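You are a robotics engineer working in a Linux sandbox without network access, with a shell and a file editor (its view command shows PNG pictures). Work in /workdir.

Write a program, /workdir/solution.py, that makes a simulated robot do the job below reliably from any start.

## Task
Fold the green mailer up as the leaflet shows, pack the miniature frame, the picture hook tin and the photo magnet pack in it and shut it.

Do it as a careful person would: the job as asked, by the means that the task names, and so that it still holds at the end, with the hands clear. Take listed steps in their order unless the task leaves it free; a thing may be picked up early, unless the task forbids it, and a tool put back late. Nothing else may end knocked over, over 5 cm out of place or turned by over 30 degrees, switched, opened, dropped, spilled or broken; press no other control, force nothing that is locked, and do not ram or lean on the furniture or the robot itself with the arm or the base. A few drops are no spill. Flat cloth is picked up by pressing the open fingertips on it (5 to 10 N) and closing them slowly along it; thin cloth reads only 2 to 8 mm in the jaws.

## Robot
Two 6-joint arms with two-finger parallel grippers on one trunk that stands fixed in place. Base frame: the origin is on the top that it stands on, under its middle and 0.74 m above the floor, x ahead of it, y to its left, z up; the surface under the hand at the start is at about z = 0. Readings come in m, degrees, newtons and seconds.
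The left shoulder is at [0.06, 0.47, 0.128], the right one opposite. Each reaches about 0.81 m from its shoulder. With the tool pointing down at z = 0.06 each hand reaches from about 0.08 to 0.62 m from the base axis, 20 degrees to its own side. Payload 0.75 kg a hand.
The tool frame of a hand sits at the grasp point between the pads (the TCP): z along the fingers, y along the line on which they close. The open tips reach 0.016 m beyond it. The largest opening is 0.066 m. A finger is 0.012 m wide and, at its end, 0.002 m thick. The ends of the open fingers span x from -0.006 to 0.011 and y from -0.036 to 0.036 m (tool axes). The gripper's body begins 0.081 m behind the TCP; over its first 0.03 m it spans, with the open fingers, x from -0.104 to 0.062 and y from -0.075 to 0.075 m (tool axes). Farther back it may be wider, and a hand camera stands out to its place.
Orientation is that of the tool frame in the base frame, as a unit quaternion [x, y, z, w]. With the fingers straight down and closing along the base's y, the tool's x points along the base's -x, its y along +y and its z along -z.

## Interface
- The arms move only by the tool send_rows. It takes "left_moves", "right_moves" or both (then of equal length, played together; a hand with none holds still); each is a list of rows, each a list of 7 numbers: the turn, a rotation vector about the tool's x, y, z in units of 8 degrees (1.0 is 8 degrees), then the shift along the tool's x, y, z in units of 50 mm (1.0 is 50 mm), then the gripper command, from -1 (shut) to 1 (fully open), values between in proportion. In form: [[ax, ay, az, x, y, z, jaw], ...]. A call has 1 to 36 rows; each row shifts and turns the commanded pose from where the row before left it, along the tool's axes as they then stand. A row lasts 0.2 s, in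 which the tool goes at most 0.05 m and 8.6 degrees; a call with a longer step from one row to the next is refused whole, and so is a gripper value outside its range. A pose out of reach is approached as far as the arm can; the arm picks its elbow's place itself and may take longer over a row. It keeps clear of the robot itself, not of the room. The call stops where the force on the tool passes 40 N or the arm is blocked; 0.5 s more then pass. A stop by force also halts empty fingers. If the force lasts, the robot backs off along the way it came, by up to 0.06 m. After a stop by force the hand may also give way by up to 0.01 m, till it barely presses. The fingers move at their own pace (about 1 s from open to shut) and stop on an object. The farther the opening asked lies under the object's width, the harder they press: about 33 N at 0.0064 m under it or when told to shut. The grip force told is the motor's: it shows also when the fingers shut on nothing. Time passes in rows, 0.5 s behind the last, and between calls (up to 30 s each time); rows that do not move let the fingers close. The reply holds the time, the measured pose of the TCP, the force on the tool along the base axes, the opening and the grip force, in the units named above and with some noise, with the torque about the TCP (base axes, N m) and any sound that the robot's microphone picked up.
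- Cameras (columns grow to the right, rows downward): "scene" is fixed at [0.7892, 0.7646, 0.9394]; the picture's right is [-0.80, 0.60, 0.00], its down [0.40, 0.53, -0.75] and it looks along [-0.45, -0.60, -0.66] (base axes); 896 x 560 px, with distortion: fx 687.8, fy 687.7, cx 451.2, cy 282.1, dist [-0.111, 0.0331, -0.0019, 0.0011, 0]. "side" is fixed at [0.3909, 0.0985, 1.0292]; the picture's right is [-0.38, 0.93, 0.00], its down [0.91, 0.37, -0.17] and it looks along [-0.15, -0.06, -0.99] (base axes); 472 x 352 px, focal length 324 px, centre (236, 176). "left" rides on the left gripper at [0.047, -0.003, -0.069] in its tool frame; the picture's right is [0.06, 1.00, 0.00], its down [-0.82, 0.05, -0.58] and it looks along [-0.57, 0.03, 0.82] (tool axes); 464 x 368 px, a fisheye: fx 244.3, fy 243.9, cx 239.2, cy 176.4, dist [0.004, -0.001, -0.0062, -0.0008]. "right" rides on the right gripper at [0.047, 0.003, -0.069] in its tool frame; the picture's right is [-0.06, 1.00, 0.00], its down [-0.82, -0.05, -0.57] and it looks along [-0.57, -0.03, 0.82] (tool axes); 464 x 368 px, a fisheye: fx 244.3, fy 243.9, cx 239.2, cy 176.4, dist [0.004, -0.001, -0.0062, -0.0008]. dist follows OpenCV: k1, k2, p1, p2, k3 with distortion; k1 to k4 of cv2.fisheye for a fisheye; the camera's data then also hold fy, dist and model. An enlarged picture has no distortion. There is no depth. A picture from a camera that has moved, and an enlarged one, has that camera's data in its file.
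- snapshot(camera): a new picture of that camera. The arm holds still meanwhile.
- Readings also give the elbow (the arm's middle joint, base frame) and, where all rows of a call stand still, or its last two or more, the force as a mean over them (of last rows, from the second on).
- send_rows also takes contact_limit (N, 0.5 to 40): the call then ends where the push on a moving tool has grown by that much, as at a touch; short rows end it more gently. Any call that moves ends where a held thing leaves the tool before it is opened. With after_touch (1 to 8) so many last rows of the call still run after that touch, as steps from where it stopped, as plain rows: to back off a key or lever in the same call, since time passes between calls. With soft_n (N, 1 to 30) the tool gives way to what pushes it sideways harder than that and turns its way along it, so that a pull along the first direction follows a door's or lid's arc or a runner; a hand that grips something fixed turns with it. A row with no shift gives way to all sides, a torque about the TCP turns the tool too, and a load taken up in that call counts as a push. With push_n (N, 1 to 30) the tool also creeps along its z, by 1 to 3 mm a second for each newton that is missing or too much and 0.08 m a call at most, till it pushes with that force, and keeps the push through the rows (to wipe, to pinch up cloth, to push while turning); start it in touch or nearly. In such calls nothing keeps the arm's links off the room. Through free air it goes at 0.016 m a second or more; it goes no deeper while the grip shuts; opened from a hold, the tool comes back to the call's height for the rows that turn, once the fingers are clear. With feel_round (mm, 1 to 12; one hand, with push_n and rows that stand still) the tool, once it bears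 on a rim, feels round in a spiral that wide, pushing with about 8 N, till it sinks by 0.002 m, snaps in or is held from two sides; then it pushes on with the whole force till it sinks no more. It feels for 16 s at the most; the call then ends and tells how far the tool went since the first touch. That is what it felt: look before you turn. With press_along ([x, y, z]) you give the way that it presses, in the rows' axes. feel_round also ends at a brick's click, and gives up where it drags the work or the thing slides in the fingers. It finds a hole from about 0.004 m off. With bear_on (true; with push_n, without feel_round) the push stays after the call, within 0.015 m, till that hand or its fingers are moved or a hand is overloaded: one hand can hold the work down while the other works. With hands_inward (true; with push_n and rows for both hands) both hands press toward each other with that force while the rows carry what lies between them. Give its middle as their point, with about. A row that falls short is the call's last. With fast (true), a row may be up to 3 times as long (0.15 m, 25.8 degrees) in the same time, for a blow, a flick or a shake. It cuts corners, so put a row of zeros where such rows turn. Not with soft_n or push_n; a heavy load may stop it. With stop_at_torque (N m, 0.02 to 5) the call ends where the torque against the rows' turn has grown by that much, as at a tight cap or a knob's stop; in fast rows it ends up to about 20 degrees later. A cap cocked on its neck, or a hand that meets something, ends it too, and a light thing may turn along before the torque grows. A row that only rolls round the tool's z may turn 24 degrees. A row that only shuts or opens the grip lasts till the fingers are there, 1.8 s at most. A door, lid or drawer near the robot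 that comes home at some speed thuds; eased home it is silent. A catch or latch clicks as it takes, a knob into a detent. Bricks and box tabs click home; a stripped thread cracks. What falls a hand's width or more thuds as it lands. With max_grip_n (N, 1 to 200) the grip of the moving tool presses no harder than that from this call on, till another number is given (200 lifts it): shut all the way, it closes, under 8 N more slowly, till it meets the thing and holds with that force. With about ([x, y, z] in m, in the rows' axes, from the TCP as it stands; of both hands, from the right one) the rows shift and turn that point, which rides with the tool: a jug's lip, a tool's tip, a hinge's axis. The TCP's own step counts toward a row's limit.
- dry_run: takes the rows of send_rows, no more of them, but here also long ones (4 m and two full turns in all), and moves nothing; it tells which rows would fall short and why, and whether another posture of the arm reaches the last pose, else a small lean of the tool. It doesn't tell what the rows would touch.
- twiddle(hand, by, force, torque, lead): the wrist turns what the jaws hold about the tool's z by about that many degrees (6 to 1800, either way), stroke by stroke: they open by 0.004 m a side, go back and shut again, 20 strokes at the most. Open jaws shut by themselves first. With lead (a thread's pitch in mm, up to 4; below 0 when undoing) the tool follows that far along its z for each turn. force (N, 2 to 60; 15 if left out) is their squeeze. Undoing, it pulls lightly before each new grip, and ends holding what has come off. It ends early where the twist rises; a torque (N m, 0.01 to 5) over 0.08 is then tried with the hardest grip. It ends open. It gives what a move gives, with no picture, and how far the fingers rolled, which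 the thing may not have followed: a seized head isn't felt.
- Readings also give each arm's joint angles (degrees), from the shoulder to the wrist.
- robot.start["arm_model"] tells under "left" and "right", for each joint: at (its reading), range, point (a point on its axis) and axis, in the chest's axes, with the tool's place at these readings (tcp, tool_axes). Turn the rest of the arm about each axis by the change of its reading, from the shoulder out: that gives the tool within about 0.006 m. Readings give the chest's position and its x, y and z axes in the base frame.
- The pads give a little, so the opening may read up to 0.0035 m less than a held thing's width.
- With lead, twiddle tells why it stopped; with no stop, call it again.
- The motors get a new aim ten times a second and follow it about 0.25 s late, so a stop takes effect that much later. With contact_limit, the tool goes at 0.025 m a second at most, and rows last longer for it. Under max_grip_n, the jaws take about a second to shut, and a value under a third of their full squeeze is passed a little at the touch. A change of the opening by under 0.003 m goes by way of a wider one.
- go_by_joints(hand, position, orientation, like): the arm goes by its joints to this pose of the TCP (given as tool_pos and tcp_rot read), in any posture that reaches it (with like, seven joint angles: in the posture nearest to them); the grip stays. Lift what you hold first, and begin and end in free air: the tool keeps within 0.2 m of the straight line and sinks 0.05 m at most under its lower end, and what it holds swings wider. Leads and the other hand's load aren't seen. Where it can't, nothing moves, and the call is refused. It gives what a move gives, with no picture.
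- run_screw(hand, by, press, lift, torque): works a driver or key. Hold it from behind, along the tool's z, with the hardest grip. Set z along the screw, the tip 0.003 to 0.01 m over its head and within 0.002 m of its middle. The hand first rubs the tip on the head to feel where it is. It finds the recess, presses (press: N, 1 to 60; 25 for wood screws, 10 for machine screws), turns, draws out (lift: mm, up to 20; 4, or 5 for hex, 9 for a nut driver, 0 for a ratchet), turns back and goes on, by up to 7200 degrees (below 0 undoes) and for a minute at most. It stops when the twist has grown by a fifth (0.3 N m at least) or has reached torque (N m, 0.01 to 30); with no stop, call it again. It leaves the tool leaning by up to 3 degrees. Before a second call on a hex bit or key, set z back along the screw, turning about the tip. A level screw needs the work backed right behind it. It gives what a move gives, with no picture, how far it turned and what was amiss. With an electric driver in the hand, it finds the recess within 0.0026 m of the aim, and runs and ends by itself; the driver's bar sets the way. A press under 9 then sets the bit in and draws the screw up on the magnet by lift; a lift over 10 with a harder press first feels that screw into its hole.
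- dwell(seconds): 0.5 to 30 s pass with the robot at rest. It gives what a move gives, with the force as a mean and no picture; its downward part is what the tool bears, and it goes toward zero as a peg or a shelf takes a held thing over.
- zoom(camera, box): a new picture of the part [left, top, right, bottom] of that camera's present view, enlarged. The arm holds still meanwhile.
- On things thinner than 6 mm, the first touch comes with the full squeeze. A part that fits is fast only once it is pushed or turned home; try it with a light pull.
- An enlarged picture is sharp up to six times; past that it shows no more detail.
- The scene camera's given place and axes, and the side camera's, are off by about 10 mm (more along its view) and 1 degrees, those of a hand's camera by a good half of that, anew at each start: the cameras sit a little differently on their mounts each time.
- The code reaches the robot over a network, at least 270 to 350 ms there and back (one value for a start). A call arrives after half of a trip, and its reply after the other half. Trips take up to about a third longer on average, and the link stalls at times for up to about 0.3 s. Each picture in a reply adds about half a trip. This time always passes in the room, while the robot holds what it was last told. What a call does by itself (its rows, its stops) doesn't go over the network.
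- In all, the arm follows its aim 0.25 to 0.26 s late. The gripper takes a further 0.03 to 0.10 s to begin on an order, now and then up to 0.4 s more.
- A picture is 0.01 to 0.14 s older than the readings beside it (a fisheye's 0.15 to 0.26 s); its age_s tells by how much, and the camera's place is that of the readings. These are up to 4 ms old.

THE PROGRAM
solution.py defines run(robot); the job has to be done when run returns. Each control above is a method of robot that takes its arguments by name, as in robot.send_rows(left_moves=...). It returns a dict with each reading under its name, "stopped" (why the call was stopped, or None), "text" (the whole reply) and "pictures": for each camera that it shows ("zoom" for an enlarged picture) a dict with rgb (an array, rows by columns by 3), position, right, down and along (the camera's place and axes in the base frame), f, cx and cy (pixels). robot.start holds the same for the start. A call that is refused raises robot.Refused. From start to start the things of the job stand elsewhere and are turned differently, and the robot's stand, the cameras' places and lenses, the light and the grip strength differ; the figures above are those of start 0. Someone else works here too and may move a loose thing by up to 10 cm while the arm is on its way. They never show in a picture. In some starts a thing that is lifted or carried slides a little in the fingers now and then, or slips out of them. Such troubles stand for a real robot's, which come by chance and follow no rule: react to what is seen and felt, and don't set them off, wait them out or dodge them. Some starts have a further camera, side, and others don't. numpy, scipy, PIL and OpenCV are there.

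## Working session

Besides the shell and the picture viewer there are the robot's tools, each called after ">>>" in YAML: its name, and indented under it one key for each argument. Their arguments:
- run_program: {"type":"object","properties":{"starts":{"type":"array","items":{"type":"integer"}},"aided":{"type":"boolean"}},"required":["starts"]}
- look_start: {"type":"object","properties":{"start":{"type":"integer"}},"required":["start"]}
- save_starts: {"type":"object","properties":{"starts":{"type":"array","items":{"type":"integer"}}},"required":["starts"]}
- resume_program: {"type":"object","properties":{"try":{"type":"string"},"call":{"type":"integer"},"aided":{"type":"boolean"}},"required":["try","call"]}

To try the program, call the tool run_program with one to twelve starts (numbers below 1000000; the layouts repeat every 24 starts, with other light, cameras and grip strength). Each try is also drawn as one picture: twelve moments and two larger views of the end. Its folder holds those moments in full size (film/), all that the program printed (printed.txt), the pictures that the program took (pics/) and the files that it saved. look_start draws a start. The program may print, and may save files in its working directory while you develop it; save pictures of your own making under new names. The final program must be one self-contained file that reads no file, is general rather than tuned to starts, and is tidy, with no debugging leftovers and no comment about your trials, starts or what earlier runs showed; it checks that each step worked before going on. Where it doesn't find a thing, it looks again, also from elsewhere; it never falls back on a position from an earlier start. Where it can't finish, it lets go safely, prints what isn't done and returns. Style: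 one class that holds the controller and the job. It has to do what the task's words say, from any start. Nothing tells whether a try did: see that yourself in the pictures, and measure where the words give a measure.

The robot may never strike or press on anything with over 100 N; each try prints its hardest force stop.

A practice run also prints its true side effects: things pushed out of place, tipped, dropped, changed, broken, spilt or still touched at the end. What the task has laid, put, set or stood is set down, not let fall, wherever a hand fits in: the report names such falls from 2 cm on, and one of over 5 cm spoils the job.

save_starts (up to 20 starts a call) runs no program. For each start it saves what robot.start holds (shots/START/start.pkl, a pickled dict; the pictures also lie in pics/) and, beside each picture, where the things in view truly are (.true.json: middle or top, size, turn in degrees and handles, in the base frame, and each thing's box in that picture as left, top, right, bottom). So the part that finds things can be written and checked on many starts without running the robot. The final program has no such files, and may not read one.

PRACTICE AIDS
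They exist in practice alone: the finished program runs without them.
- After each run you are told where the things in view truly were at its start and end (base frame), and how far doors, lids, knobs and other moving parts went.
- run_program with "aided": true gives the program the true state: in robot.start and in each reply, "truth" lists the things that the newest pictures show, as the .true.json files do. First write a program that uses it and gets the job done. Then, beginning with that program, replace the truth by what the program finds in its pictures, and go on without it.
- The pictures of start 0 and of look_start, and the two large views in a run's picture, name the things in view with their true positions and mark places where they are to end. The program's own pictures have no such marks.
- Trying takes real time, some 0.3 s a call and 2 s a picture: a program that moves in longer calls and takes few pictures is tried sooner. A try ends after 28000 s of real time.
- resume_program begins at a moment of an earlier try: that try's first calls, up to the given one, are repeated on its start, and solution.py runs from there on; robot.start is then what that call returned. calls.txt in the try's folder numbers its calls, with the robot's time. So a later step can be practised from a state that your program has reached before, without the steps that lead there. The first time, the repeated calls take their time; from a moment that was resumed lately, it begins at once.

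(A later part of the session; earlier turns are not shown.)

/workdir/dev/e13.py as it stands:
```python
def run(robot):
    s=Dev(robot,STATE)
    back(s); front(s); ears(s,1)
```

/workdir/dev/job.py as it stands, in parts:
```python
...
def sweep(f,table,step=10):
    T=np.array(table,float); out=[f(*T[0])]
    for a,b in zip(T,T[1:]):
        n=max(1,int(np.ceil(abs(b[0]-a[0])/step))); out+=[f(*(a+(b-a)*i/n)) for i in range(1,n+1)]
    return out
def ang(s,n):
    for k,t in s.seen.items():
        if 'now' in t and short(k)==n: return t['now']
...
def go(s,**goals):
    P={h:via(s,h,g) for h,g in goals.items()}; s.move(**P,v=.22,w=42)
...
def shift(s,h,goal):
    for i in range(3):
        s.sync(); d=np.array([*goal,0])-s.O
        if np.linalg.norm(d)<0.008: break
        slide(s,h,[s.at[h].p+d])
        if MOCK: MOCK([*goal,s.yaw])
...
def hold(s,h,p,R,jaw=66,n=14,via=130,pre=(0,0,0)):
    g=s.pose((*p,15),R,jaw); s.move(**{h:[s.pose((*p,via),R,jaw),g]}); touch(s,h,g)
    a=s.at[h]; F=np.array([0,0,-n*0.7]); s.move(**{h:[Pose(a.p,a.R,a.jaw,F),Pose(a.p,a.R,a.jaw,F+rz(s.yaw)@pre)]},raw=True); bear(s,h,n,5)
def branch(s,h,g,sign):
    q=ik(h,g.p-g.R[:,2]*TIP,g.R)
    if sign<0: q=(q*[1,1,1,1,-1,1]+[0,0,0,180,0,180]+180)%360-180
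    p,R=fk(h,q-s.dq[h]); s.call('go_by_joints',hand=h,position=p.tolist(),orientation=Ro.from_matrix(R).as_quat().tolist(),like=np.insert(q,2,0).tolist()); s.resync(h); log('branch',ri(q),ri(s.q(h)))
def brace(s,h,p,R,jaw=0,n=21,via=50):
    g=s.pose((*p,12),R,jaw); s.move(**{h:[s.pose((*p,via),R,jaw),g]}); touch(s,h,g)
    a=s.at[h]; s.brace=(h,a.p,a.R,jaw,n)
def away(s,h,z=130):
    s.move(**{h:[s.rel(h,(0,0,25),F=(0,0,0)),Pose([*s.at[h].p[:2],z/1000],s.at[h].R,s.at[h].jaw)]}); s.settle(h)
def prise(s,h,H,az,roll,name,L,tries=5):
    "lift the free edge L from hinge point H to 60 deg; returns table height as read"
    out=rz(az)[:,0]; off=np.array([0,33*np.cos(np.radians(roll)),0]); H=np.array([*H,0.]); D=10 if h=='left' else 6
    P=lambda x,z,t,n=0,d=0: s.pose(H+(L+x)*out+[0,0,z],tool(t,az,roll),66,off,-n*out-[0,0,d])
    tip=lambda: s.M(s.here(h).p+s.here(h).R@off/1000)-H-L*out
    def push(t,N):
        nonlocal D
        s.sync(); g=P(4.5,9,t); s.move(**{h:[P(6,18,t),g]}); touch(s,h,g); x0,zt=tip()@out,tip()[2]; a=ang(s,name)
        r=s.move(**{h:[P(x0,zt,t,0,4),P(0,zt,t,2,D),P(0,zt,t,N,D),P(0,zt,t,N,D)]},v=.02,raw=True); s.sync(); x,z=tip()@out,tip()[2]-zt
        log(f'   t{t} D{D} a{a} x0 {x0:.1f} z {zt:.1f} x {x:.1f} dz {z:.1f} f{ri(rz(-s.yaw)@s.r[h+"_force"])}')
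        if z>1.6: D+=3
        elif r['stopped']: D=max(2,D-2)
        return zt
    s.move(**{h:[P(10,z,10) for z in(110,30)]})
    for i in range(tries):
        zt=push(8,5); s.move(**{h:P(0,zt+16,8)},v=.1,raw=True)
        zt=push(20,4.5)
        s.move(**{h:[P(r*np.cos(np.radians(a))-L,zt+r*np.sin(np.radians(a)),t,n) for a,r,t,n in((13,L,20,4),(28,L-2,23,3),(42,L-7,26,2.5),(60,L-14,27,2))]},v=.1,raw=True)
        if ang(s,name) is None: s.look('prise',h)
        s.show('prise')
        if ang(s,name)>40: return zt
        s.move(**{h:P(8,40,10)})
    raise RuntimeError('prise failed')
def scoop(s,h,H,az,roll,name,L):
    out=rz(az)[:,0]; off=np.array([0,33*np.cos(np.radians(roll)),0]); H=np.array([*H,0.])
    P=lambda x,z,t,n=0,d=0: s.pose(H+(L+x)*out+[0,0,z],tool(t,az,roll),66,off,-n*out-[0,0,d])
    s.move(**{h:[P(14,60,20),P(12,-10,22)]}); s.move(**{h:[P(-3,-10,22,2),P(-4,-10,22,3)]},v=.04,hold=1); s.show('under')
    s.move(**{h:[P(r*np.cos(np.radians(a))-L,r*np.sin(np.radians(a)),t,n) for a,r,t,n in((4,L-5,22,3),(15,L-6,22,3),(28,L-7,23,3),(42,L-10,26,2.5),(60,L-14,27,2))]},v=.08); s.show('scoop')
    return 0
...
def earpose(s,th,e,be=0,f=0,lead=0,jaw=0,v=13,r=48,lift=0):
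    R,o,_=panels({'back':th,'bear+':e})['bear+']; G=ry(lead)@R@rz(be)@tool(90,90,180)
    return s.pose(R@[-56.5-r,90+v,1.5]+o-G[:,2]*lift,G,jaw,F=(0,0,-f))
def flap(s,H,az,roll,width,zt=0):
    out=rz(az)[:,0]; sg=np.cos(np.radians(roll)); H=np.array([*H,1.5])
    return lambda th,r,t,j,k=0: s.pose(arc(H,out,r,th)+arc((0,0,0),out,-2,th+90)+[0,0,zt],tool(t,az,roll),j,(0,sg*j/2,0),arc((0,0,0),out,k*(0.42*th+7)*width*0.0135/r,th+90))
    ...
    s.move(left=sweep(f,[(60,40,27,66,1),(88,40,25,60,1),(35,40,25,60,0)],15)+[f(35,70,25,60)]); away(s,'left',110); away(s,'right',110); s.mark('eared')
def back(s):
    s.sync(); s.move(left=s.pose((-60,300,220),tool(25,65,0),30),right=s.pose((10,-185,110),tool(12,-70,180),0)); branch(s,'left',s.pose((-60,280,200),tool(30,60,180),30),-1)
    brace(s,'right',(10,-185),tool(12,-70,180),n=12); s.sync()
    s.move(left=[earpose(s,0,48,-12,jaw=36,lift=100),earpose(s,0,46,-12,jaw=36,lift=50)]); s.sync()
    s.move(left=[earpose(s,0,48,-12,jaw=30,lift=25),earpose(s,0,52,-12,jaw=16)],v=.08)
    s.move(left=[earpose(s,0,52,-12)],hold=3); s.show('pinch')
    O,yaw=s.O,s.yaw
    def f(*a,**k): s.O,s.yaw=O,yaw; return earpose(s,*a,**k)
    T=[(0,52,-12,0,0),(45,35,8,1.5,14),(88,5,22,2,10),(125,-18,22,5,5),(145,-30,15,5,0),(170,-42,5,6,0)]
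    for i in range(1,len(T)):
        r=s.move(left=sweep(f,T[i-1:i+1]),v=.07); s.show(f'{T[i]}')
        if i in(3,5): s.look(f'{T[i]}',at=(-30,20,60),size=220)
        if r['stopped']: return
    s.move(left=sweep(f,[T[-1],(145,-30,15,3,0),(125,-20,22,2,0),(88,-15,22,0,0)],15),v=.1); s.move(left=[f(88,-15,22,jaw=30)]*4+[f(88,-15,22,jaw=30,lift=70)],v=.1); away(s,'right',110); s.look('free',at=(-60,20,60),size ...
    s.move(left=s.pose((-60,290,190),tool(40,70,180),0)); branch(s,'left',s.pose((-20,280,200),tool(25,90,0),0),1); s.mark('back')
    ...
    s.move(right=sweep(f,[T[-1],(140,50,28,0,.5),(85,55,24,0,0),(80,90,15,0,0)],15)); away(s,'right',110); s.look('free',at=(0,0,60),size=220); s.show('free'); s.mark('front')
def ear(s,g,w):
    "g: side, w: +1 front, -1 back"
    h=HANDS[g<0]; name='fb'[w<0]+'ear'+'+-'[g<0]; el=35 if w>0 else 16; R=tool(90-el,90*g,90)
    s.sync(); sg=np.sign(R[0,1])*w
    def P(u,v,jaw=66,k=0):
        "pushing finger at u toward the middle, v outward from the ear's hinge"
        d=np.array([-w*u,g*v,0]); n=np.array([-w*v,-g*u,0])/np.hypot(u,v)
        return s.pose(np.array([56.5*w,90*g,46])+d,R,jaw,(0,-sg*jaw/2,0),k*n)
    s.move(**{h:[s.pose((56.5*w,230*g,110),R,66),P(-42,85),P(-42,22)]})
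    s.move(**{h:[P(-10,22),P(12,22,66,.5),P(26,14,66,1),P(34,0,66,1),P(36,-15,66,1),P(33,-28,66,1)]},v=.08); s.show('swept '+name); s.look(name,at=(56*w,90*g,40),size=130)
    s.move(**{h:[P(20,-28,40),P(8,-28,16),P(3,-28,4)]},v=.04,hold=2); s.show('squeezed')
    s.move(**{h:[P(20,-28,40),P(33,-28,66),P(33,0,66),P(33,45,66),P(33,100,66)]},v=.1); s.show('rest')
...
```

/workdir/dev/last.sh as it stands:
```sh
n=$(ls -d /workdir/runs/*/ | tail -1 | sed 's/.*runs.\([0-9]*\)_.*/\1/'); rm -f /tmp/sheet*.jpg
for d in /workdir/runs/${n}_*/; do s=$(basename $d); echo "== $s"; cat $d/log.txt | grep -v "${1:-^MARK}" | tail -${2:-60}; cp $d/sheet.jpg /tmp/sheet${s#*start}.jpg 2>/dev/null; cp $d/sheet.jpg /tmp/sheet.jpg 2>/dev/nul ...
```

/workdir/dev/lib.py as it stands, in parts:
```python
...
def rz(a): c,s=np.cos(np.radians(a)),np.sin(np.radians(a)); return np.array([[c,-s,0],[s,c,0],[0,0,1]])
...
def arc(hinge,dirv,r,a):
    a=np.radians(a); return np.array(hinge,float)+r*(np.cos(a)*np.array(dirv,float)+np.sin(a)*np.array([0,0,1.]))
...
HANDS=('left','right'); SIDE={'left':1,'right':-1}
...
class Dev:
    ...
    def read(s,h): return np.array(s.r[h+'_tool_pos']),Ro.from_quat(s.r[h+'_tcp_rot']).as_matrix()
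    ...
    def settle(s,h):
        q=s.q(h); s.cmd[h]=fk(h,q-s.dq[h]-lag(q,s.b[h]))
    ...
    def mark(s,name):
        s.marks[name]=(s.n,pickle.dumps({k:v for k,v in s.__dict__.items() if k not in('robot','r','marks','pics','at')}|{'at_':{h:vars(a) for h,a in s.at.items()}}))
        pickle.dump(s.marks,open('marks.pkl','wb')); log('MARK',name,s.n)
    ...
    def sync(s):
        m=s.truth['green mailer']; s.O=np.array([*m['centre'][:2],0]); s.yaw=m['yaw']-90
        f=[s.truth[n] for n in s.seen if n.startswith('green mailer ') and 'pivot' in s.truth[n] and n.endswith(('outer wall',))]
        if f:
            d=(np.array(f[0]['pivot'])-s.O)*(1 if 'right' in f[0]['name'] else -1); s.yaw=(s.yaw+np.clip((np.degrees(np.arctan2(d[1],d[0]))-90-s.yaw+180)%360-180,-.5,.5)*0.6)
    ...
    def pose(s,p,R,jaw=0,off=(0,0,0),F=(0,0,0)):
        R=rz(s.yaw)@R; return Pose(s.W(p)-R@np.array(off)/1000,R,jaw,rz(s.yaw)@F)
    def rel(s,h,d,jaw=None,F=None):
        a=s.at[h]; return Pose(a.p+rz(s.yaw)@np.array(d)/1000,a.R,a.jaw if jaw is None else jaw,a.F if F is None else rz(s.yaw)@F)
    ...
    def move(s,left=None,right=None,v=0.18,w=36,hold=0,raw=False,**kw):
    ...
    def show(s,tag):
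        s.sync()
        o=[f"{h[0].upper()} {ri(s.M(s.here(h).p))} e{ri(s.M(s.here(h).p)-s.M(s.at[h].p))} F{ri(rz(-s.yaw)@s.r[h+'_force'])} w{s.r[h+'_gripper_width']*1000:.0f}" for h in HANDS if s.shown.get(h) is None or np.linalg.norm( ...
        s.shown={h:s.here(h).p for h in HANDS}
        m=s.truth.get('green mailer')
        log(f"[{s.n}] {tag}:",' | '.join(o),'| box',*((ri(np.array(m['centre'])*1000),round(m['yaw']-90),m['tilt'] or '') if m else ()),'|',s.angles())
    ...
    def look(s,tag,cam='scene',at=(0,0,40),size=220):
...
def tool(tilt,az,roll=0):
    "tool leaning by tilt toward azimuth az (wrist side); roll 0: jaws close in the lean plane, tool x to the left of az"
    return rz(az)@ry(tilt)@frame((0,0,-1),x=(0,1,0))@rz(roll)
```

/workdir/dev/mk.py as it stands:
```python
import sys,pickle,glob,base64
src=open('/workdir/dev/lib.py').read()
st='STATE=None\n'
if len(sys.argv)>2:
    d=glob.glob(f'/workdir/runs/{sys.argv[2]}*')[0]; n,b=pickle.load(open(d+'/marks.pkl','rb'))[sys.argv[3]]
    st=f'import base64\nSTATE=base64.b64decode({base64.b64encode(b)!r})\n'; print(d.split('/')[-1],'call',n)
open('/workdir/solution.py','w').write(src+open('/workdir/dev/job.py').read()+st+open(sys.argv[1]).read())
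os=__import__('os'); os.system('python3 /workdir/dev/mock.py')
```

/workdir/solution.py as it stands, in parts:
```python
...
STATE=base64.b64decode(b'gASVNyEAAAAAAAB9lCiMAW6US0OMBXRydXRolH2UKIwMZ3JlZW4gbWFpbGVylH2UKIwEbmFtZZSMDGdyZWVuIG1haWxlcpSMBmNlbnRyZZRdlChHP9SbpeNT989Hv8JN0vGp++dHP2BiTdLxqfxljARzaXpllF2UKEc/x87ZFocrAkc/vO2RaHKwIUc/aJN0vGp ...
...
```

View /tmp/sheet.jpg

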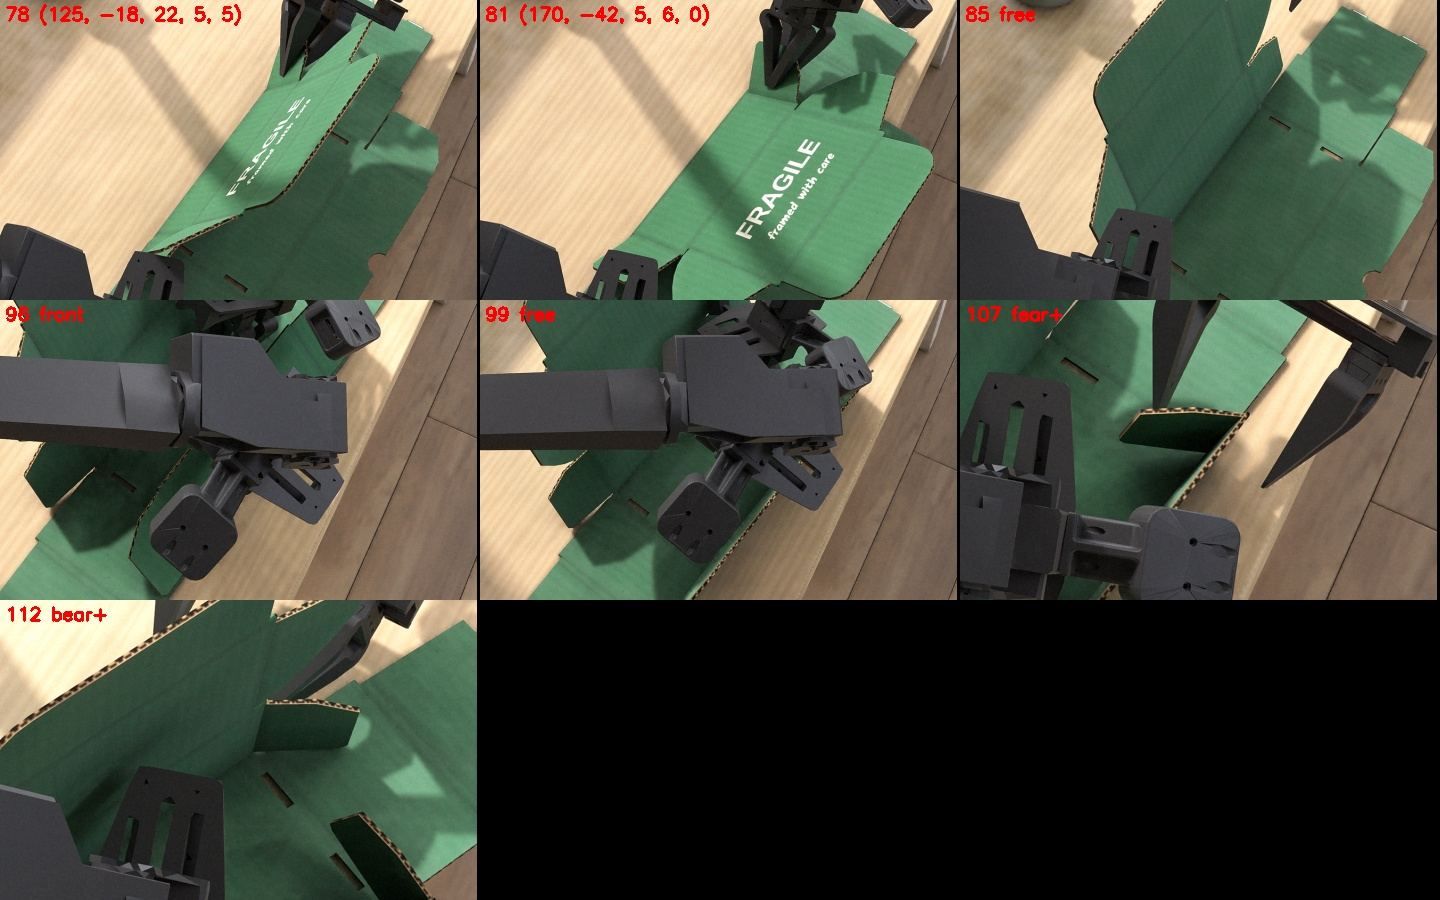

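```bash
cd /workdir
python3 - <<'E'
s=open('dev/job.py').read()
a=s.index('def back(s)'); b=s.index('def ear(s')
s=s[:a]+'''def wallF(th,r,w):
    M=0.0025*(0.42*th+7)+np.interp(th,[120,140,170],[0,.25,.35]); a=np.radians(min(th+12,180))
    return M/r*1000*np.array([-w*np.sin(a),0,np.cos(a)])
def back(s):
    Rh=tool(12,-90,-90)
    s.sync(); go(s,left=s.pose((-60,300,220),tool(25,65,0),30),right=s.pose((10,-200,110),Rh,0)); branch(s,'left',s.pose((-60,280,200),tool(30,60,180),30),-1)
    brace(s,'right',(10,-200),Rh,n=12); s.sync()
    s.move(left=[earpose(s,0,48,-12,jaw=36,lift=100),earpose(s,0,46,-12,jaw=36,lift=50)]); s.sync()
    s.move(left=[earpose(s,0,48,-12,jaw=30,lift=25),earpose(s,0,52,-12,jaw=16)],v=.08)
    s.move(left=[earpose(s,0,52,-12)],hold=3); s.show('pinch')
    O,yaw=s.O,s.yaw
    def f(*a,**k): s.O,s.yaw=O,yaw; return earpose(s,*a,**k)
    T=[(0,52,-12,0,0),(45,35,8,1.5,14),(88,5,22,2,10),(128,-20,22,5,5),(150,-32,15,3,0),(172,-42,5,2,0)]
    s.move(left=sweep(f,T[:4]),v=.07); s.show('128'); Rp=tool(20,180,180)
    def p(th,k=1,gap=3,r=53): return s.pose(arc((-56.5,-25,1.5),(-1,0,0),r,th)+arc((0,0,0),(-1,0,0),-gap,th+90),Rp,0,F=k*wallF(th,r,-1))
    s.move(right=[s.rel('right',(0,0,30),F=(0,0,0)),s.pose((-110,-200,90),tool(20,-150,-150),0),s.pose((-90,-25,100),Rp,0),p(128,0,15)]); s.settle('right'); s.show('above'); s.look('above',at=(-30,20,60),size=220)
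    O,yaw=s.O,s.yaw; A=sweep(f,T[3:],8); th=np.linspace(128,174,len(A))
    for i in(slice(0,3),slice(3,5),slice(5,9)):
        s.O,s.yaw=O,yaw; r=s.move(left=A[i],right=[p(t) for t in th[i]],v=.04,hold=1); s.look('press',at=(-30,20,60),size=220); s.show(f'press {th[i][-1]}')
        if r['stopped']: break
    s.O,s.yaw=O,yaw; s.move(left=[f(150,-32,15,2),f(128,-22,22,3),f(128,-22,22,3),f(128,-22,22,3)],right=[p(150,.2),p(128,0,15),s.pose((-90,-60,100),Rp,0),s.pose((-90,-220,120),tool(12,-120,-120),0)],v=.12)
    s.move(left=sweep(f,[(128,-22,22,3),(90,-20,22,0)],15),v=.1); s.move(left=[f(90,-20,22,jaw=30)]*4+[f(90,-20,22,jaw=30,lift=70)],v=.1); s.look('free',at=(-60,20,60),size=220); s.show('free')
    s.move(left=s.pose((-60,290,190),tool(40,70,180),0),right=s.pose((60,-200,130),tool(10,-45,-45),0)); branch(s,'left',s.pose((-20,280,200),tool(25,90,0),0),1); s.mark('back')
def front(s):
    Rh=tool(35,90,0)
    s.sync(); s.move(left=s.pose((10,120,130),Rh,0),right=s.pose((130,-45,130),tool(10,0,0),66))
    s.move(left=s.pose((0,50,50),Rh,0)); brace(s,'left',(-40,35),Rh,n=17,via=25); s.show('held')
    zt=scoop(s,'right',(56.5,-45),0,0,'front',71)
    def f(th,r,t,j,k): g=flap(s,(56.5,-45),0,0,183,zt)(th,r,t,j); g.F=rz(s.yaw)@wallF(th,r,1)*k; return g
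    T=[(70,56,25,60,1),(90,56,25,50,1),(120,56,25,40,1),(135,56,25,36,1),(150,56,22,34,1),(174,56,20,34,1)]
    s.move(right=sweep(f,T[:3]),v=.1); s.show('120')
    for i in(3,4,5):
        r=s.move(right=sweep(f,T[i-1:i+1]),v=.04,hold=1); s.look('front','left' if i%2 else 'right'); s.show(f'{T[i]}')
        if r['stopped']: break
    s.move(right=sweep(f,[T[-1],(140,56,25,36,.2),(85,55,24,50,0),(80,90,15,50,0)],15)); away(s,'right',110); s.look('free',at=(0,0,60),size=220); s.show('free'); s.mark('front')
'''+s[b:]
open('dev/job.py','w').write(s)
E
Q=1 python3 dev/mk.py dev/e13.py 049 eared | head -42
```

```text
1 {'l': '[40,0,91,24,87,7]', 'r': '[18,-15,126,13,63,108]'}
3 {'l': '[40,5,92,-152,-78,1]', 'r': '[18,-2,137,18,42,101]'}
4 {'l': '[40,5,92,-152,-78,1]', 'r': '[18,0,137,18,40,100]'}
5 {'l': '[54,24,103,-119,-39,0]', 'r': '[18,0,138,17,40,100]'}
6 {'l': '[60,31,95,-128,-37,13]', 'r': '[18,0,138,17,40,100]'}
7 {'l': '[60,31,95,-128,-37,13]', 'r': '[18,0,138,17,40,100]'}
8 {'l': '[51,30,103,-87,-34,101]', 'r': '[18,0,138,17,40,100]'}
MOCK FAIL RuntimeError('right cannot reach [-98. -95.  96.] [ 69.87616262 -15.03065809 131.64771453 -20.82379379  56.10072174\n 175.42731424]') ['run:352', 'back:308', 'move:107', 'aim:92']
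049_start2 call 67
```

```bash
cd /workdir; python3 - <<'E'
s=open('dev/job.py').read()
s=s.replace("Rp=tool(20,180,180)","Rp=tool(25,-132,-132)")
s=s.replace("s.pose((-110,-200,90),tool(20,-150,-150),0),s.pose((-90,-25,100),Rp,0)","s.pose((-10,-230,70),Rh,0),s.pose((-70,-200,80),tool(15,-132,-132),0),s.pose((-55,-25,80),Rp,0)")
s=s.replace("s.pose((-90,-60,100),Rp,0),s.pose((-90,-220,120),tool(12,-120,-120),0)","s.pose((-60,-60,90),Rp,0),s.pose((-60,-220,110),tool(10,-120,-120),0)")
open('dev/job.py','w').write(s)
E
Q=1 python3 dev/mk.py dev/e13.py 049 eared | head -42 | tail -35
```

```text
9 {'l': '[51,30,103,-87,-34,101]', 'r': '[57,-1,129,-11,29,161]'}
9 right {'rmin': 164} ['back:124'] [57,-1,129,-11,29,161]
10 {'l': '[51,32,101,-89,-30,117]', 'r': '[52,3,128,-12,26,157]'}
11 {'l': '[52,33,99,-98,-28,139]', 'r': '[52,5,128,-10,24,156]'}
12 {'l': '[52,34,94,-112,-29,166]', 'r': '[52,8,129,-11,22,157]'}
13 {'l': '[52,29,106,-81,-30,95]', 'r': '[28,-31,139,6,63,120]'}
14 {'l': '[63,26,119,-20,-31,11]', 'r': '[28,-31,139,6,63,120]'}
15 {'l': '[60,13,133,-24,-33,13]', 'r': '[28,-31,139,6,63,120]'}
16 {'l': '[34,-1,103,-140,-70,-3]', 'r': '[16,-1,107,10,78,108]'}
18 {'l': '[52,26,76,29,57,34]', 'r': '[33,30,61,6,96,127]'}
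19 {'l': '[58,41,67,28,49,37]', 'r': '[33,30,61,6,96,127]'}
20 {'l': '[62,42,74,30,41,37]', 'r': '[33,30,61,6,96,127]'}
21 {'l': '[62,42,74,30,40,36]', 'r': '[33,30,61,6,96,127]'}
22 {'l': '[62,43,76,25,42,36]', 'r': '[31,41,71,14,86,122]'}
23 {'l': '[61,43,76,24,42,36]', 'r': '[33,37,76,16,84,123]'}
24 {'l': '[61,43,76,25,42,36]', 'r': '[34,30,78,19,93,126]'}
25 {'l': '[61,43,76,25,42,36]', 'r': '[38,23,90,18,85,128]'}
26 {'l': '[61,43,76,24,41,36]', 'r': '[40,23,93,19,83,128]'}
27 {'l': '[61,43,76,25,42,36]', 'r': '[41,21,98,16,77,129]'}
28 {'l': '[62,43,76,25,42,36]', 'r': '[41,23,102,13,70,129]'}
29 {'l': '[62,43,76,25,42,36]', 'r': '[37,20,84,11,85,130]'}
30 {'l': '[62,43,76,25,42,36]', 'r': '[37,21,83,11,88,130]'}
31 {'l': '[52,20,85,31,54,32]', 'r': '[37,21,83,11,88,130]'}
32 {'l': '[52,20,85,31,54,32]', 'r': '[31,0,107,27,69,3]'}
33 {'l': '[52,20,85,31,54,32]', 'r': '[38,17,112,33,47,-4]'}
34 {'l': '[52,20,85,31,54,32]', 'r': '[38,18,113,34,46,-5]'}
36 {'l': '[39,49,64,-118,-46,88]', 'r': '[38,19,114,29,45,-5]'}
37 {'l': '[48,43,74,-113,-36,86]', 'r': '[38,19,114,30,45,-5]'}
38 {'l': '[48,42,75,-112,-36,86]', 'r': '[38,19,114,29,45,-5]'}
39 {'l': '[35,29,98,-105,-43,66]', 'r': '[38,19,114,29,45,-5]'}
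40 {'l': '[61,28,124,-44,-49,19]', 'r': '[38,19,114,29,45,-5]'}
40 left {'table': 5} ['ears:162', 'ear:152'] [61,28,124,-44,-49,19]
41 {'l': '[57,37,104,-57,-43,33]', 'r': '[38,19,114,30,45,-5]'}
41 left {'table': 7} ['ears:162', 'ear:153'] [57,37,104,-57,-43,33]
42 {'l': '[56,37,103,-57,-43,33]', 'r': '[38,19,114,29,45,-5]'}Exception ignored on flushing sys.stdout:
BrokenPipeError: [Errno 32] Broken pipe
```

>>> resume_program:
  try: "049_start2"
  call: 67
  aided: true

```text
start 2: the program crashed; ended at 224 s after 54 calls; force stops 0; side effects: gift mailer is still touched; picture: runs/052_start2/film.png
truly, at the start (base frame, m): green mailer middle [0.241, -0.077, 0.002], turned 94.0 degrees; miniature frame middle [0.311, 0.467, 0.013], turned -179.0 degrees; green mailer inside top [0.237, -0.077, 0.003], turned 94.0 degrees; picture hook tin middle [0.312, 0.382, 0.013], turned -179.0 degrees; photo magnet pack middle [0.313, 0.297, 0.013], turned -179.0 degrees; green mailer left inner wall middle [0.257, -0.282, 0.002], turned to 0.0 degrees (shut 90.0, open 0.0); gift tray middle [0.312, 0.382, 0.006], turned -179.0 degrees; green mailer left wall top middle [0.254, -0.244, 0.002], turned to 0.0 degrees (shut 90.0, open 0.0); green mailer left front ear middle [0.34, -0.185, 0.002], turned to -0.0 degrees (shut 90.0, open 0.0); green mailer left outer wall middle [0.251, -0.206, 0.002], turned to -0.0 degrees (shut 90.0, open 0.0); green mailer left back ear middle [0.159, -0.199, 0.002], turned to 0.0 degrees (shut 90.0, open 0.0)
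truly, at the end (base frame, m): green mailer middle [0.343, -0.165, 0.002], turned 49.0 degrees; miniature frame middle [0.311, 0.467, 0.013], turned -179.0 degrees; green mailer inside top [0.34, -0.163, 0.003], turned 49.0 degrees; picture hook tin middle [0.312, 0.382, 0.013], turned -179.0 degrees; photo magnet pack middle [0.313, 0.297, 0.013], turned -179.0 degrees; green mailer back wall middle [0.298, -0.126, 0.037], turned to 85.3 degrees (shut 90.0, open 0.0); green mailer front wall middle [0.413, -0.225, 0.002], turned to 0.6 degrees (shut 90.0, open 0.0); green mailer right back ear middle [0.375, -0.041, 0.036], turned to 5.2 degrees (shut 90.0, open 0.0); green mailer right lid wing middle [0.363, -0.039, 0.127], turned to 1.0 degrees (shut 90.0, open 0.0); green mailer left outer wall middle [0.259, -0.263, 0.002], turned to 0.1 degrees (shut 90.0, open 0.0); green mailer lid middle [0.292, -0.121, 0.127], turned to -1.1 degrees (shut 90.0, open 0.0); green mailer right wall top middle [0.453, -0.038, 0.002], turned to 0.8 degrees (shut 90.0, open 0.0); green mailer right inner wall middle [0.478, -0.009, 0.002], turned to 0.0 degrees (shut 90.0, open 0.0); green mailer right outer wall middle [0.428, -0.068, 0.002], turned to 0.0 degrees (shut 90.0, open 0.0); green mailer left front ear middle [0.337, -0.312, 0.002], turned to 1.0 degrees (shut 90.0, open 0.0); green mailer right front ear middle [0.487, -0.137, 0.002], turned to 0.6 degrees (shut 90.0, open 0.0)
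truly, parts that move: green mailer left inner wall turns from 90 (shut) to 0 (open) degrees: 0 at the start, 0 to 0.3 on the way, 0.1 at the end; green mailer left wall top turns from 90 (shut) to 0 (open) degrees: 0 at the start, -0.2 to 0 on the way, -0.1 at the end; green mailer left front ear turns from 90 (shut) to 0 (open) degrees: -0 at the start, -0 to 1.4 on the way, 1 at the end; green mailer left outer wall turns from 90 (shut) to 0 (open) degrees: -0 at the start, -0 to 1.3 on the way, 0.1 at the end; green mailer left back ear turns from 90 (shut) to 0 (open) degrees: 0 at the start, -35.9 to 0.3 on the way, -12.8 at the end; green mailer right back ear turns from 90 (shut) to 0 (open) degrees: 41.3 at the start, -40.6 to 51 on the way, 5.2 at the end; green mailer back wall turns from 90 (shut) to 0 (open) degrees: -0 at the start, -0.1 to 151.9 on the way, 85.3 at the end; green mailer right lid wing turns from 90 (shut) to 0 (open) degrees: 0.3 at the start, -0.4 to 1 on the way, 1 at the end
Traceback (most recent call last):
  File "solution.py", line 352, in run
    back(s); front(s); ears(s,1)
                       ~~~~^^^^^
  File "solution.py", line 346, in ears
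    ear(s,g,1); ear(s,g,-1); s.move(**{h:s.pose((0,230*g,170),tool(40,90*g,90),66)}); s.look('ears',at=(0,60*g,40),size=160)
                             ~~~~~~^^^^^^^^^^^^^^^^^^^^^^^^^^^^^^^^^^^^^^^^^^^^^^^^^
  File "solution.py", line 107, in move
    aims={h:s.aim(h,Pose(A[h].p+t*(g.p-A[h].p),A[h].R@Ro.from_rotvec(t*turn[h]).as_matrix(),g.jaw,A[h].F+t*(g.F-A[h].F))) for h,g in goal.items()}
            ~~~~~^^^^^^^^^^^^^^^^^^^^^^^^^^^^^^^^^^^^^^^^^^^^^^^^^^^^^^^^^^^^^^^^^^^^^^^^^^^^^^^^^^^^^^^^^^^^^^^^^^^^^^^^
  File "solution.py", line 92, in aim
    if q is None or (q<LO).any() or (q>HI).any(): raise RuntimeError(f'{h} cannot reach {s.M(g.p).round()} {q}')
                                                  ^^^^^^^^^^^^^^^^^^^^^^^^^^^^^^^^^^^^^^^^^^^^^^^^^^^^^^^^^^^^^^
RuntimeError: left cannot reach [-20. 219. 149.] None
```

```bash
cd /workdir; bash dev/last.sh
```

```text
== 052_start2
branch [40,3,94,-150,-81,1] [40,5,94,-150,-81,1]
[74] pinch: L [-102,101,15] e[2,1,3] F[-5,9,1] w2 | R [11,-202,5] e[-1,-3,0] F[4,1,6] w0 | box [321,-145,3] -5 1 | bear+=51
[75] 128: L [-41,101,37] e[-2,2,-5] F[0,-2,-4] w2 | R [10,-202,5] e[-3,-1,0] F[2,3,6] w0 | box [326,-143,2] -7  | back=130 bear-=-1 fear-=1 bear+=-22
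[76] above: R [-39,-25,53] e[-3,0,0] F[1,1,2] w0 | box [326,-143,2] -7  | back=129 bear-=-1 bear+=-22
[79] press 143.33333333333334: L [-36,100,33] e[-3,0,-2] F[-5,7,5] w2 | R [-25,-35,33] e[9,-8,-3] F[-3,-3,6] w0 | box [343,-142,2] -4  | back=139 bear-=-5 bear+=-26
[81] press 158.66666666666666: L [-34,100,30] e[-3,-1,3] F[-8,12,9] w2 | R [-30,-32,24] e[6,-8,0] F[-2,-3,17] w0 | box [351,-143,2] -2  | back=146 bear-=-18 bear+=-32
[83] press 174.0: L [-31,100,28] e[-3,0,11] F[-12,19,15] w3 | R [-28,-31,19] e[5,-7,9] F[-8,-12,36] w0 | box [352,-144,2] -2  | back=152 bear-=-36 bear+=-41
[87] free: L [-85,161,79] e[1,0,3] F[3,-6,-6] w30 | R [-54,-220,109] e[-1,1,-1] F[3,3,0] w0 | box [325,-143,2] -9  | bear-=-18 bear+=-5
branch [39,6,89,22,73,26] [39,6,90,22,73,26]
[93] held: L [-31,28,9] e[0,0,0] F[0,0,1] w0 | R [134,-50,134] e[0,0,0] F[-2,-1,-1] w66 | box [317,-141,2] -6  | back=66 bear-=-12 fear-=1 bear+=-5
[95] under: L [-30,29,9] e[-1,7,0] F[-5,-1,15] w0 | R [99,-43,6] e[5,8,4] F[22,12,-10] w66 | box [316,-135,2] -6  | back=66 bear-=-12 fear-=1 bear+=-5
[96] scoop: R [48,-34,72] e[-8,11,8] F[9,8,-3] w66 | box [315,-135,2] -6  | back=65 bear-=-12 fear-=1 bear+=-5
[97] 120: R [5,-36,64] e[-7,9,4] F[9,8,-1] w40 | box [315,-135,2] -6  | back=65 bear-=-12 fear-=1 bear+=-5
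[99] (135, 56, 25, 36, 1): R [-10,-35,52] e[-12,10,2] F[7,8,-2] w36 | box [315,-135,2] -6  | back=65 bear-=-12 fear-=1 bear+=-5
[101] (150, 56, 22, 34, 1): R [-13,-42,35] e[-6,3,-3] F[8,8,-2] w34 | box [315,-135,2] -6  | back=65 bear-=-12 fear-=1 bear+=-5
[103] (174, 56, 20, 34, 1): R [-7,-49,9] e[8,-4,-6] F[1,0,6] w34 | box [315,-135,2] -6  | back=65 bear-=-12 fear-=1 bear+=-5
[106] free: R [50,-43,113] e[0,3,3] F[-1,-1,2] w50 | box [315,-134,2] -6  | back=66 bear-=-12 fear-=1 bear+=-5
branch [33,20,93,-118,-56,85] [33,21,93,-118,-55,84]
[113] swept fear+: L [58,66,57] e[1,1,11] F[-6,6,3] w66 | R [6,-13,4] e[-1,-5,0] F[6,9,12] w0 | box [314,-136,2] -6  | back=67 bear-=-13 fear-=1 bear+=-5
[115] squeezed: L [56,65,54] e[1,2,8] F[8,-7,-4] w5 | box [314,-137,2] -6  | back=67 bear-=-13 fear-=1 bear+=-5
[116] rest: L [58,190,56] e[1,0,10] F[7,-4,-5] w66 | box [314,-137,2] -6  | back=67 bear-=-13 fear-=1
[118] swept bear+: L [-87,71,53] e[4,10,7] F[-17,22,9] w64 | R [6,-12,5] e[20,-18,1] F[3,-11,20] w0 | box [332,-155,3] -18 1 | back=103 bear-=-13 fear-=1 outer-=1 lid=-2 bear+=23 outer+=-3 top+=3
[120] squeezed: L [-68,58,56] e[-1,1,10] F[-8,3,3] w3 | R [4,-10,4] e[24,-16,0] F[8,-1,15] w0 | box [337,-158,2] -24  | back=100 bear-=-13 fear-=1 bear+=13 top+=1
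[121] rest: L [-119,168,56] e[0,2,10] F[9,1,-7] w66 | box [343,-165,2] -41  | back=85 bear-=-13 fear-=1 lid=-1 bear+=5 wing+=1
```

View /tmp/sheet.jpg

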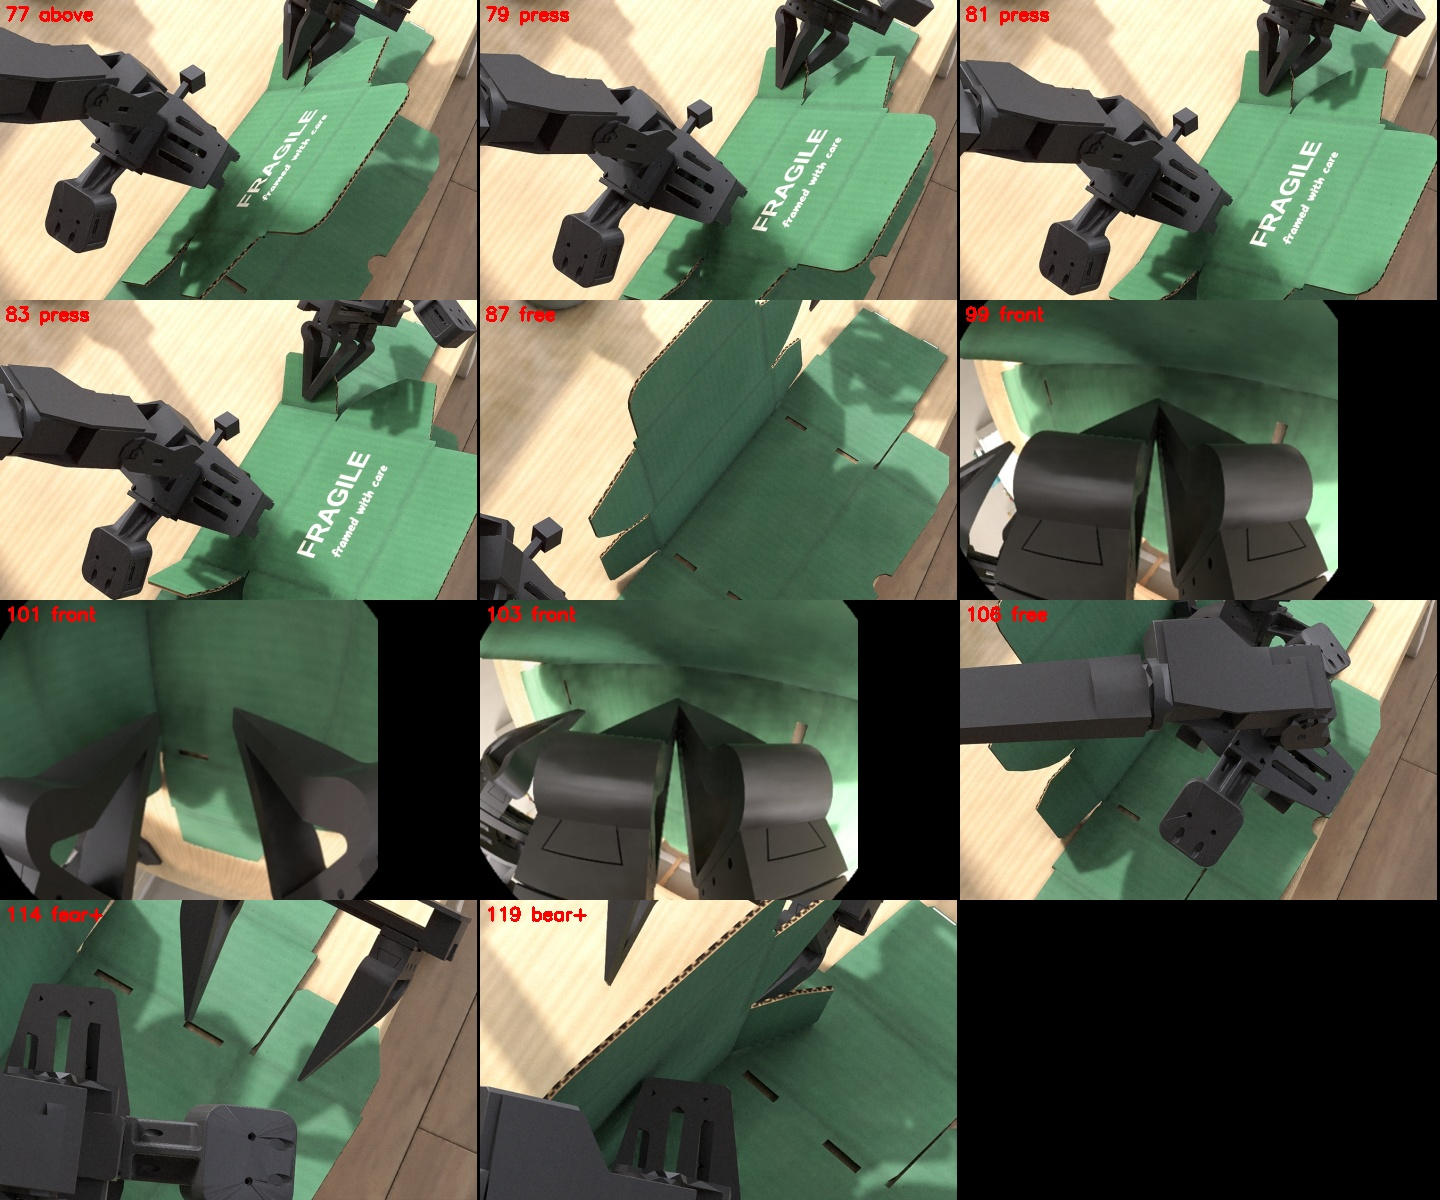

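```bash
cd /workdir
python3 - <<'E'
s=open('dev/job.py').read()
a=s.index('def wallF(')
s=s[:a]+'''def wallF(th,r,w):
    M=0.0025*(0.42*th+7)+np.interp(th,[130,140,152],[0,.25,.75]); a=np.radians(min(th+15,180))
    return M/r*1000*np.array([-w*np.sin(a),0,np.cos(a)])
def back(s):
    Rh=tool(12,-90,-90)
    s.sync(); go(s,left=s.pose((-60,300,220),tool(25,65,0),30),right=s.pose((10,-200,110),Rh,0)); branch(s,'left',s.pose((-60,280,200),tool(30,60,180),30),-1)
    brace(s,'right',(10,-200),Rh,n=12); s.sync()
    s.move(left=[earpose(s,0,48,-12,jaw=36,lift=100),earpose(s,0,46,-12,jaw=36,lift=50)]); s.sync()
    s.move(left=[earpose(s,0,48,-12,jaw=30,lift=25),earpose(s,0,52,-12,jaw=16)],v=.08)
    s.move(left=[earpose(s,0,52,-12)],hold=3); s.show('pinch')
    O,yaw=s.O,s.yaw
    def f(th,*a,**k): s.O,s.yaw=O,yaw; return earpose(s,th,*a,r=np.interp(th,[45,128],[48,43]),**k)
    T=[(0,52,-12,0,0),(45,35,8,1.5,14),(88,5,22,2,10),(128,-20,22,4,5),(150,-35,15,2,0)]
    s.move(left=sweep(f,T[:4]),v=.07); s.show('128'); Rp=tool(25,-132,-132); O2,yaw2=s.O,s.yaw
    def p(th,k=1,gap=3,r=58): s.O,s.yaw=O2,yaw2; return s.pose(arc((-56.5,10,1.5),(-1,0,0),r,th)+arc((0,0,0),(-1,0,0),-gap,th+90),Rp,0,F=k*wallF(th,r,-1))
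    s.move(right=[s.rel('right',(0,0,30),F=(0,0,0)),s.pose((-10,-230,70),Rh,0),s.pose((-70,-200,80),tool(15,-132,-132),0),s.pose((-55,10,80),Rp,0),p(128,0,15)]); s.settle('right')
    A=sweep(f,T[3:],5); s.move(left=A,right=[p(t) for t in np.linspace(128,155,len(A))],v=.04,hold=2); s.look('press',at=(-30,20,60),size=220); s.show('press')
    s.move(left=[f(140,-30,18,2),f(128,-22,22,3),f(128,-22,22,3),f(128,-22,22,3)],right=[p(143,.2),p(128,0,15),s.pose((-60,-60,90),Rp,0),s.pose((-60,-220,110),tool(10,-120,-120),0)],v=.12)
    s.move(left=sweep(f,[(128,-22,22,3),(92,-20,22,0)],15),v=.1); s.move(left=[f(92,-20,22,jaw=30)]*4+[f(92,-20,22,jaw=30,lift=70)],v=.1); s.look('free',at=(-60,20,60),size=220); s.show('free')
    s.move(left=s.pose((-60,290,190),tool(40,70,180),0),right=s.pose((60,-200,130),tool(10,-45,-45),0)); branch(s,'left',s.pose((-20,280,200),tool(25,90,0),0),1); s.mark('back')
def front(s,goal=(0.255,-0.10)):
    Rh=tool(35,90,0)
    s.sync(); s.move(left=s.pose((20,120,130),Rh,0),right=s.pose((80,-120,130),tool(10,0,0),66))
    s.move(left=s.pose((0,50,50),Rh,0)); hold(s,'left',(-5,15),Rh,0,10,25); shift(s,'left',goal); away(s,'left',25); s.sync()
    brace(s,'left',(-42,35),Rh,n=17,via=25); s.move(right=s.pose((135,-45,110),tool(10,0,0),66)); s.show('held')
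    zt=prise(s,'right',(56.5,-45),0,0,'front',71)
    def f(th,r,t,j,k): g=flap(s,(56.5,-45),0,0,183,zt)(th,r,t,j); g.F=rz(s.yaw)@wallF(th,r,1)*k; return g
    T=[(70,56,25,60,1),(90,56,25,50,1),(120,58,25,40,1),(135,58,25,36,1),(146,58,22,34,1),(155,58,20,34,1)]
    s.move(right=sweep(f,T[:3]),v=.1); s.show('120')
    for i in(3,4,5):
        r=s.move(right=sweep(f,T[i-1:i+1]),v=.04,hold=1); s.show(f'{T[i]}')
        if r['stopped']: break
    s.look('front',at=(0,0,40),size=220)
    s.move(right=sweep(f,[T[-1],(140,56,25,36,.2),(85,55,24,50,0),(70,55,24,50,0),(70,90,15,50,0)],15)); away(s,'right',110); s.look('free',at=(0,0,60),size=220); s.show('free'); s.mark('front')
def ear(s,g,w):
    "g: side, w: +1 front, -1 back"
    h=HANDS[g<0]; name='fb'[w<0]+'ear'+'+-'[g<0]; s.sync()
    def P(u,v,z,jaw=66,k=0):
        "pushing finger at u toward the middle, v outward from the ear's hinge"
        R=tool(55 if w>0 else np.interp(z,[30,44],[66,73]),90*g,90); n=np.array([-w*v,-g*u,0])/np.hypot(u,v)
        return s.pose((w*(56.5-u),g*(90+v),z),R,jaw,(0,-np.sign(R[0,1])*w*jaw/2,0),k*n)
    s.move(**{h:[P(30,130,100),P(-38,90,40),P(-42,38,30)]})
    s.move(**{h:[P(-10,38,30),P(10,38,30,66,.5),P(26,31,30,66,1),P(38,17,32,66,1),P(43,2,36,66,1),P(42,-13,41,66,1),P(34,-27,44,66,1)]},v=.08); s.look(name,at=(56*w,90*g,40),size=130); s.show('swept '+name)
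    s.move(**{h:[P(20,-27,44,40),P(8,-27,44,16),P(3,-27,44,4)]},v=.04,hold=2); s.show('squeezed')
    s.move(**{h:[P(20,-27,44,40),P(33,-27,44,66),P(33,0,44,66),P(33,45,44,66),P(33,90,60,66)]},v=.1); s.show('rest')
def leave(s,h):
    g=SIDE[h]; s.move(**{h:[s.rel(h,(0,0,25),F=(0,0,0)),s.pose((0,g*40,90),rz(-s.yaw)@s.at[h].R,0),s.pose((20,g*130,140),rz(-s.yaw)@s.at[h].R,0)]}); s.settle(h)
def ears(s,g):
    h,o=HANDS[g<0],HANDS[g>0]; R=tool(25,-g*65,0 if g<0 else 180); s.sync()
    if s.brace and s.brace[0]==h: leave(s,h)
    if not s.brace:
        go(s,**{o:s.pose((10,-g*60,140),R,0)}); brace(s,o,(5,-g*25),R,n=15,via=60)
    branch(s,h,s.pose((70,200*g,150),tool(55,90*g,90),66),-1)
    ear(s,g,1); ear(s,g,-1); s.move(**{h:s.pose((0,230*g,170),tool(40,90*g,90),66)}); s.look('ears',at=(0,60*g,40),size=160); s.show('ears')
    branch(s,h,s.pose((0,230*g,150),tool(10,90*g,90-90*g),66),1); s.mark('ears'+'+-'[g<0])
def chain(phi,d):
    "point d along the inner wall when it points phi above the outward level"
    a=min(90,.51*phi); b=(a+phi)/2; e=lambda t:np.array([np.cos(np.radians(t)),np.sin(np.radians(t))])
    return np.array([93.2,1.5])+71.1*e(a)+6.9*e(b)+d*e(phi)
def side(s,g):
    h=HANDS[g<0]; roll=90-90*g; sg=g; n='+-'[g<0]
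    def Q(y,z,t,jaw,finger,F=(0,0)): return s.pose((0,g*y,z),tool(t,90*g,roll),jaw,(0,finger*sg*jaw/2,0),(0,g*F[0],F[1]))
    zt=prise(s,h,(0,93.2*g),90*g,roll,'outer'+n,149.3,path=[(*(chain(a,d)-[93.2,0]),t,k) for a,d,t,k in((12,71,20,4),(26,69,23,3),(45,63,26,2),(70,56,27,1))])
    s.move(**{h:[Q(*chain(a,50),27,66,1) for a in range(85,150,15)]},v=.1); s.look('raised',at=(0,100*g,60),size=160); s.show('raised')
    s.move(**{h:[Q(*chain(a,50),27,66,1) for a in(120,95,70)]+[Q(200,150,27,66,1),Q(215,165,27,66,-1)]}); s.look('rest',at=(0,100*g,60),size=160); s.show('rest')
    s.move(**{h:[Q(215,88,30,66,-1),Q(185,88,30,66,-1),Q(150,103,30,66,-1),Q(100,112,30,66,-1),Q(65,108,28,66,-1),Q(45,92,25,66,-1),Q(36,72,20,66,-1)]},v=.1); s.look('over',at=(0,80*g,60),size=160); s.show('over')
    s.move(**{h:[Q(97,z,t,j,1) for z,t,j in((35,15,66),(25,12,60),(22,10,48),(22,8,36),(22,6,24),(22,4,14))]},v=.03); s.look('down',at=(0,80*g,60),size=160); s.show('down')
    s.move(**{h:[Q(90,22,4,0,0)]},hold=4); s.show('shut')
    s.move(**{h:[Q(90,22,4,30,0)]*3+[Q(90,120,10,30,0),Q(180,150,10,30,0)]}); s.look('side',at=(0,60*g,40),size=160); s.show('side'); s.mark('side'+n)
'''
s=s.replace("name,L,tries=5):","name,L,tries=6,path=None):")
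s=s.replace("s.move(**{h:[P(r*np.cos(np.radians(a))-L,zt+r*np.sin(np.radians(a)),t,n) for a,r,t,n in((13,L,20,4),(28,L-2,23,3),(42,L-7,26,2.5),(60,L-14,27,2))]},v=.1,raw=True)",
"s.move(**{h:[P(x-L,zt+z,t,n) for x,z,t,n in path or[(r*np.cos(np.radians(a)),r*np.sin(np.radians(a)),t,n) for a,r,t,n in((13,L,20,4),(28,L-2,23,3),(42,L-7,26,2.5),(60,L-14,27,2))]]},v=.1,raw=True)")
s=s.replace("if ang(s,name)>40: return zt","if ang(s,name)>(15 if path else 40): return zt")
open('dev/job.py','w').write(s)
E
cat > dev/e13.py <<'E'
def run(robot):
    s=Dev(robot,STATE)
    back(s); front(s); ears(s,1); side(s,1)
E
python3 dev/mk.py dev/e13.py 049 eared
```

```text
9 right {'rmin': 164} ['back:124'] [59,4,122,-12,31,164]
51 left {'table': 5} ['ears:162', 'ear:150'] [69,19,139,-34,-44,12]
52 left {'table': 7} ['ears:162', 'ear:151'] [62,29,120,-45,-46,21]
mock ok 72 calls 160 s
049_start2 call 67
```

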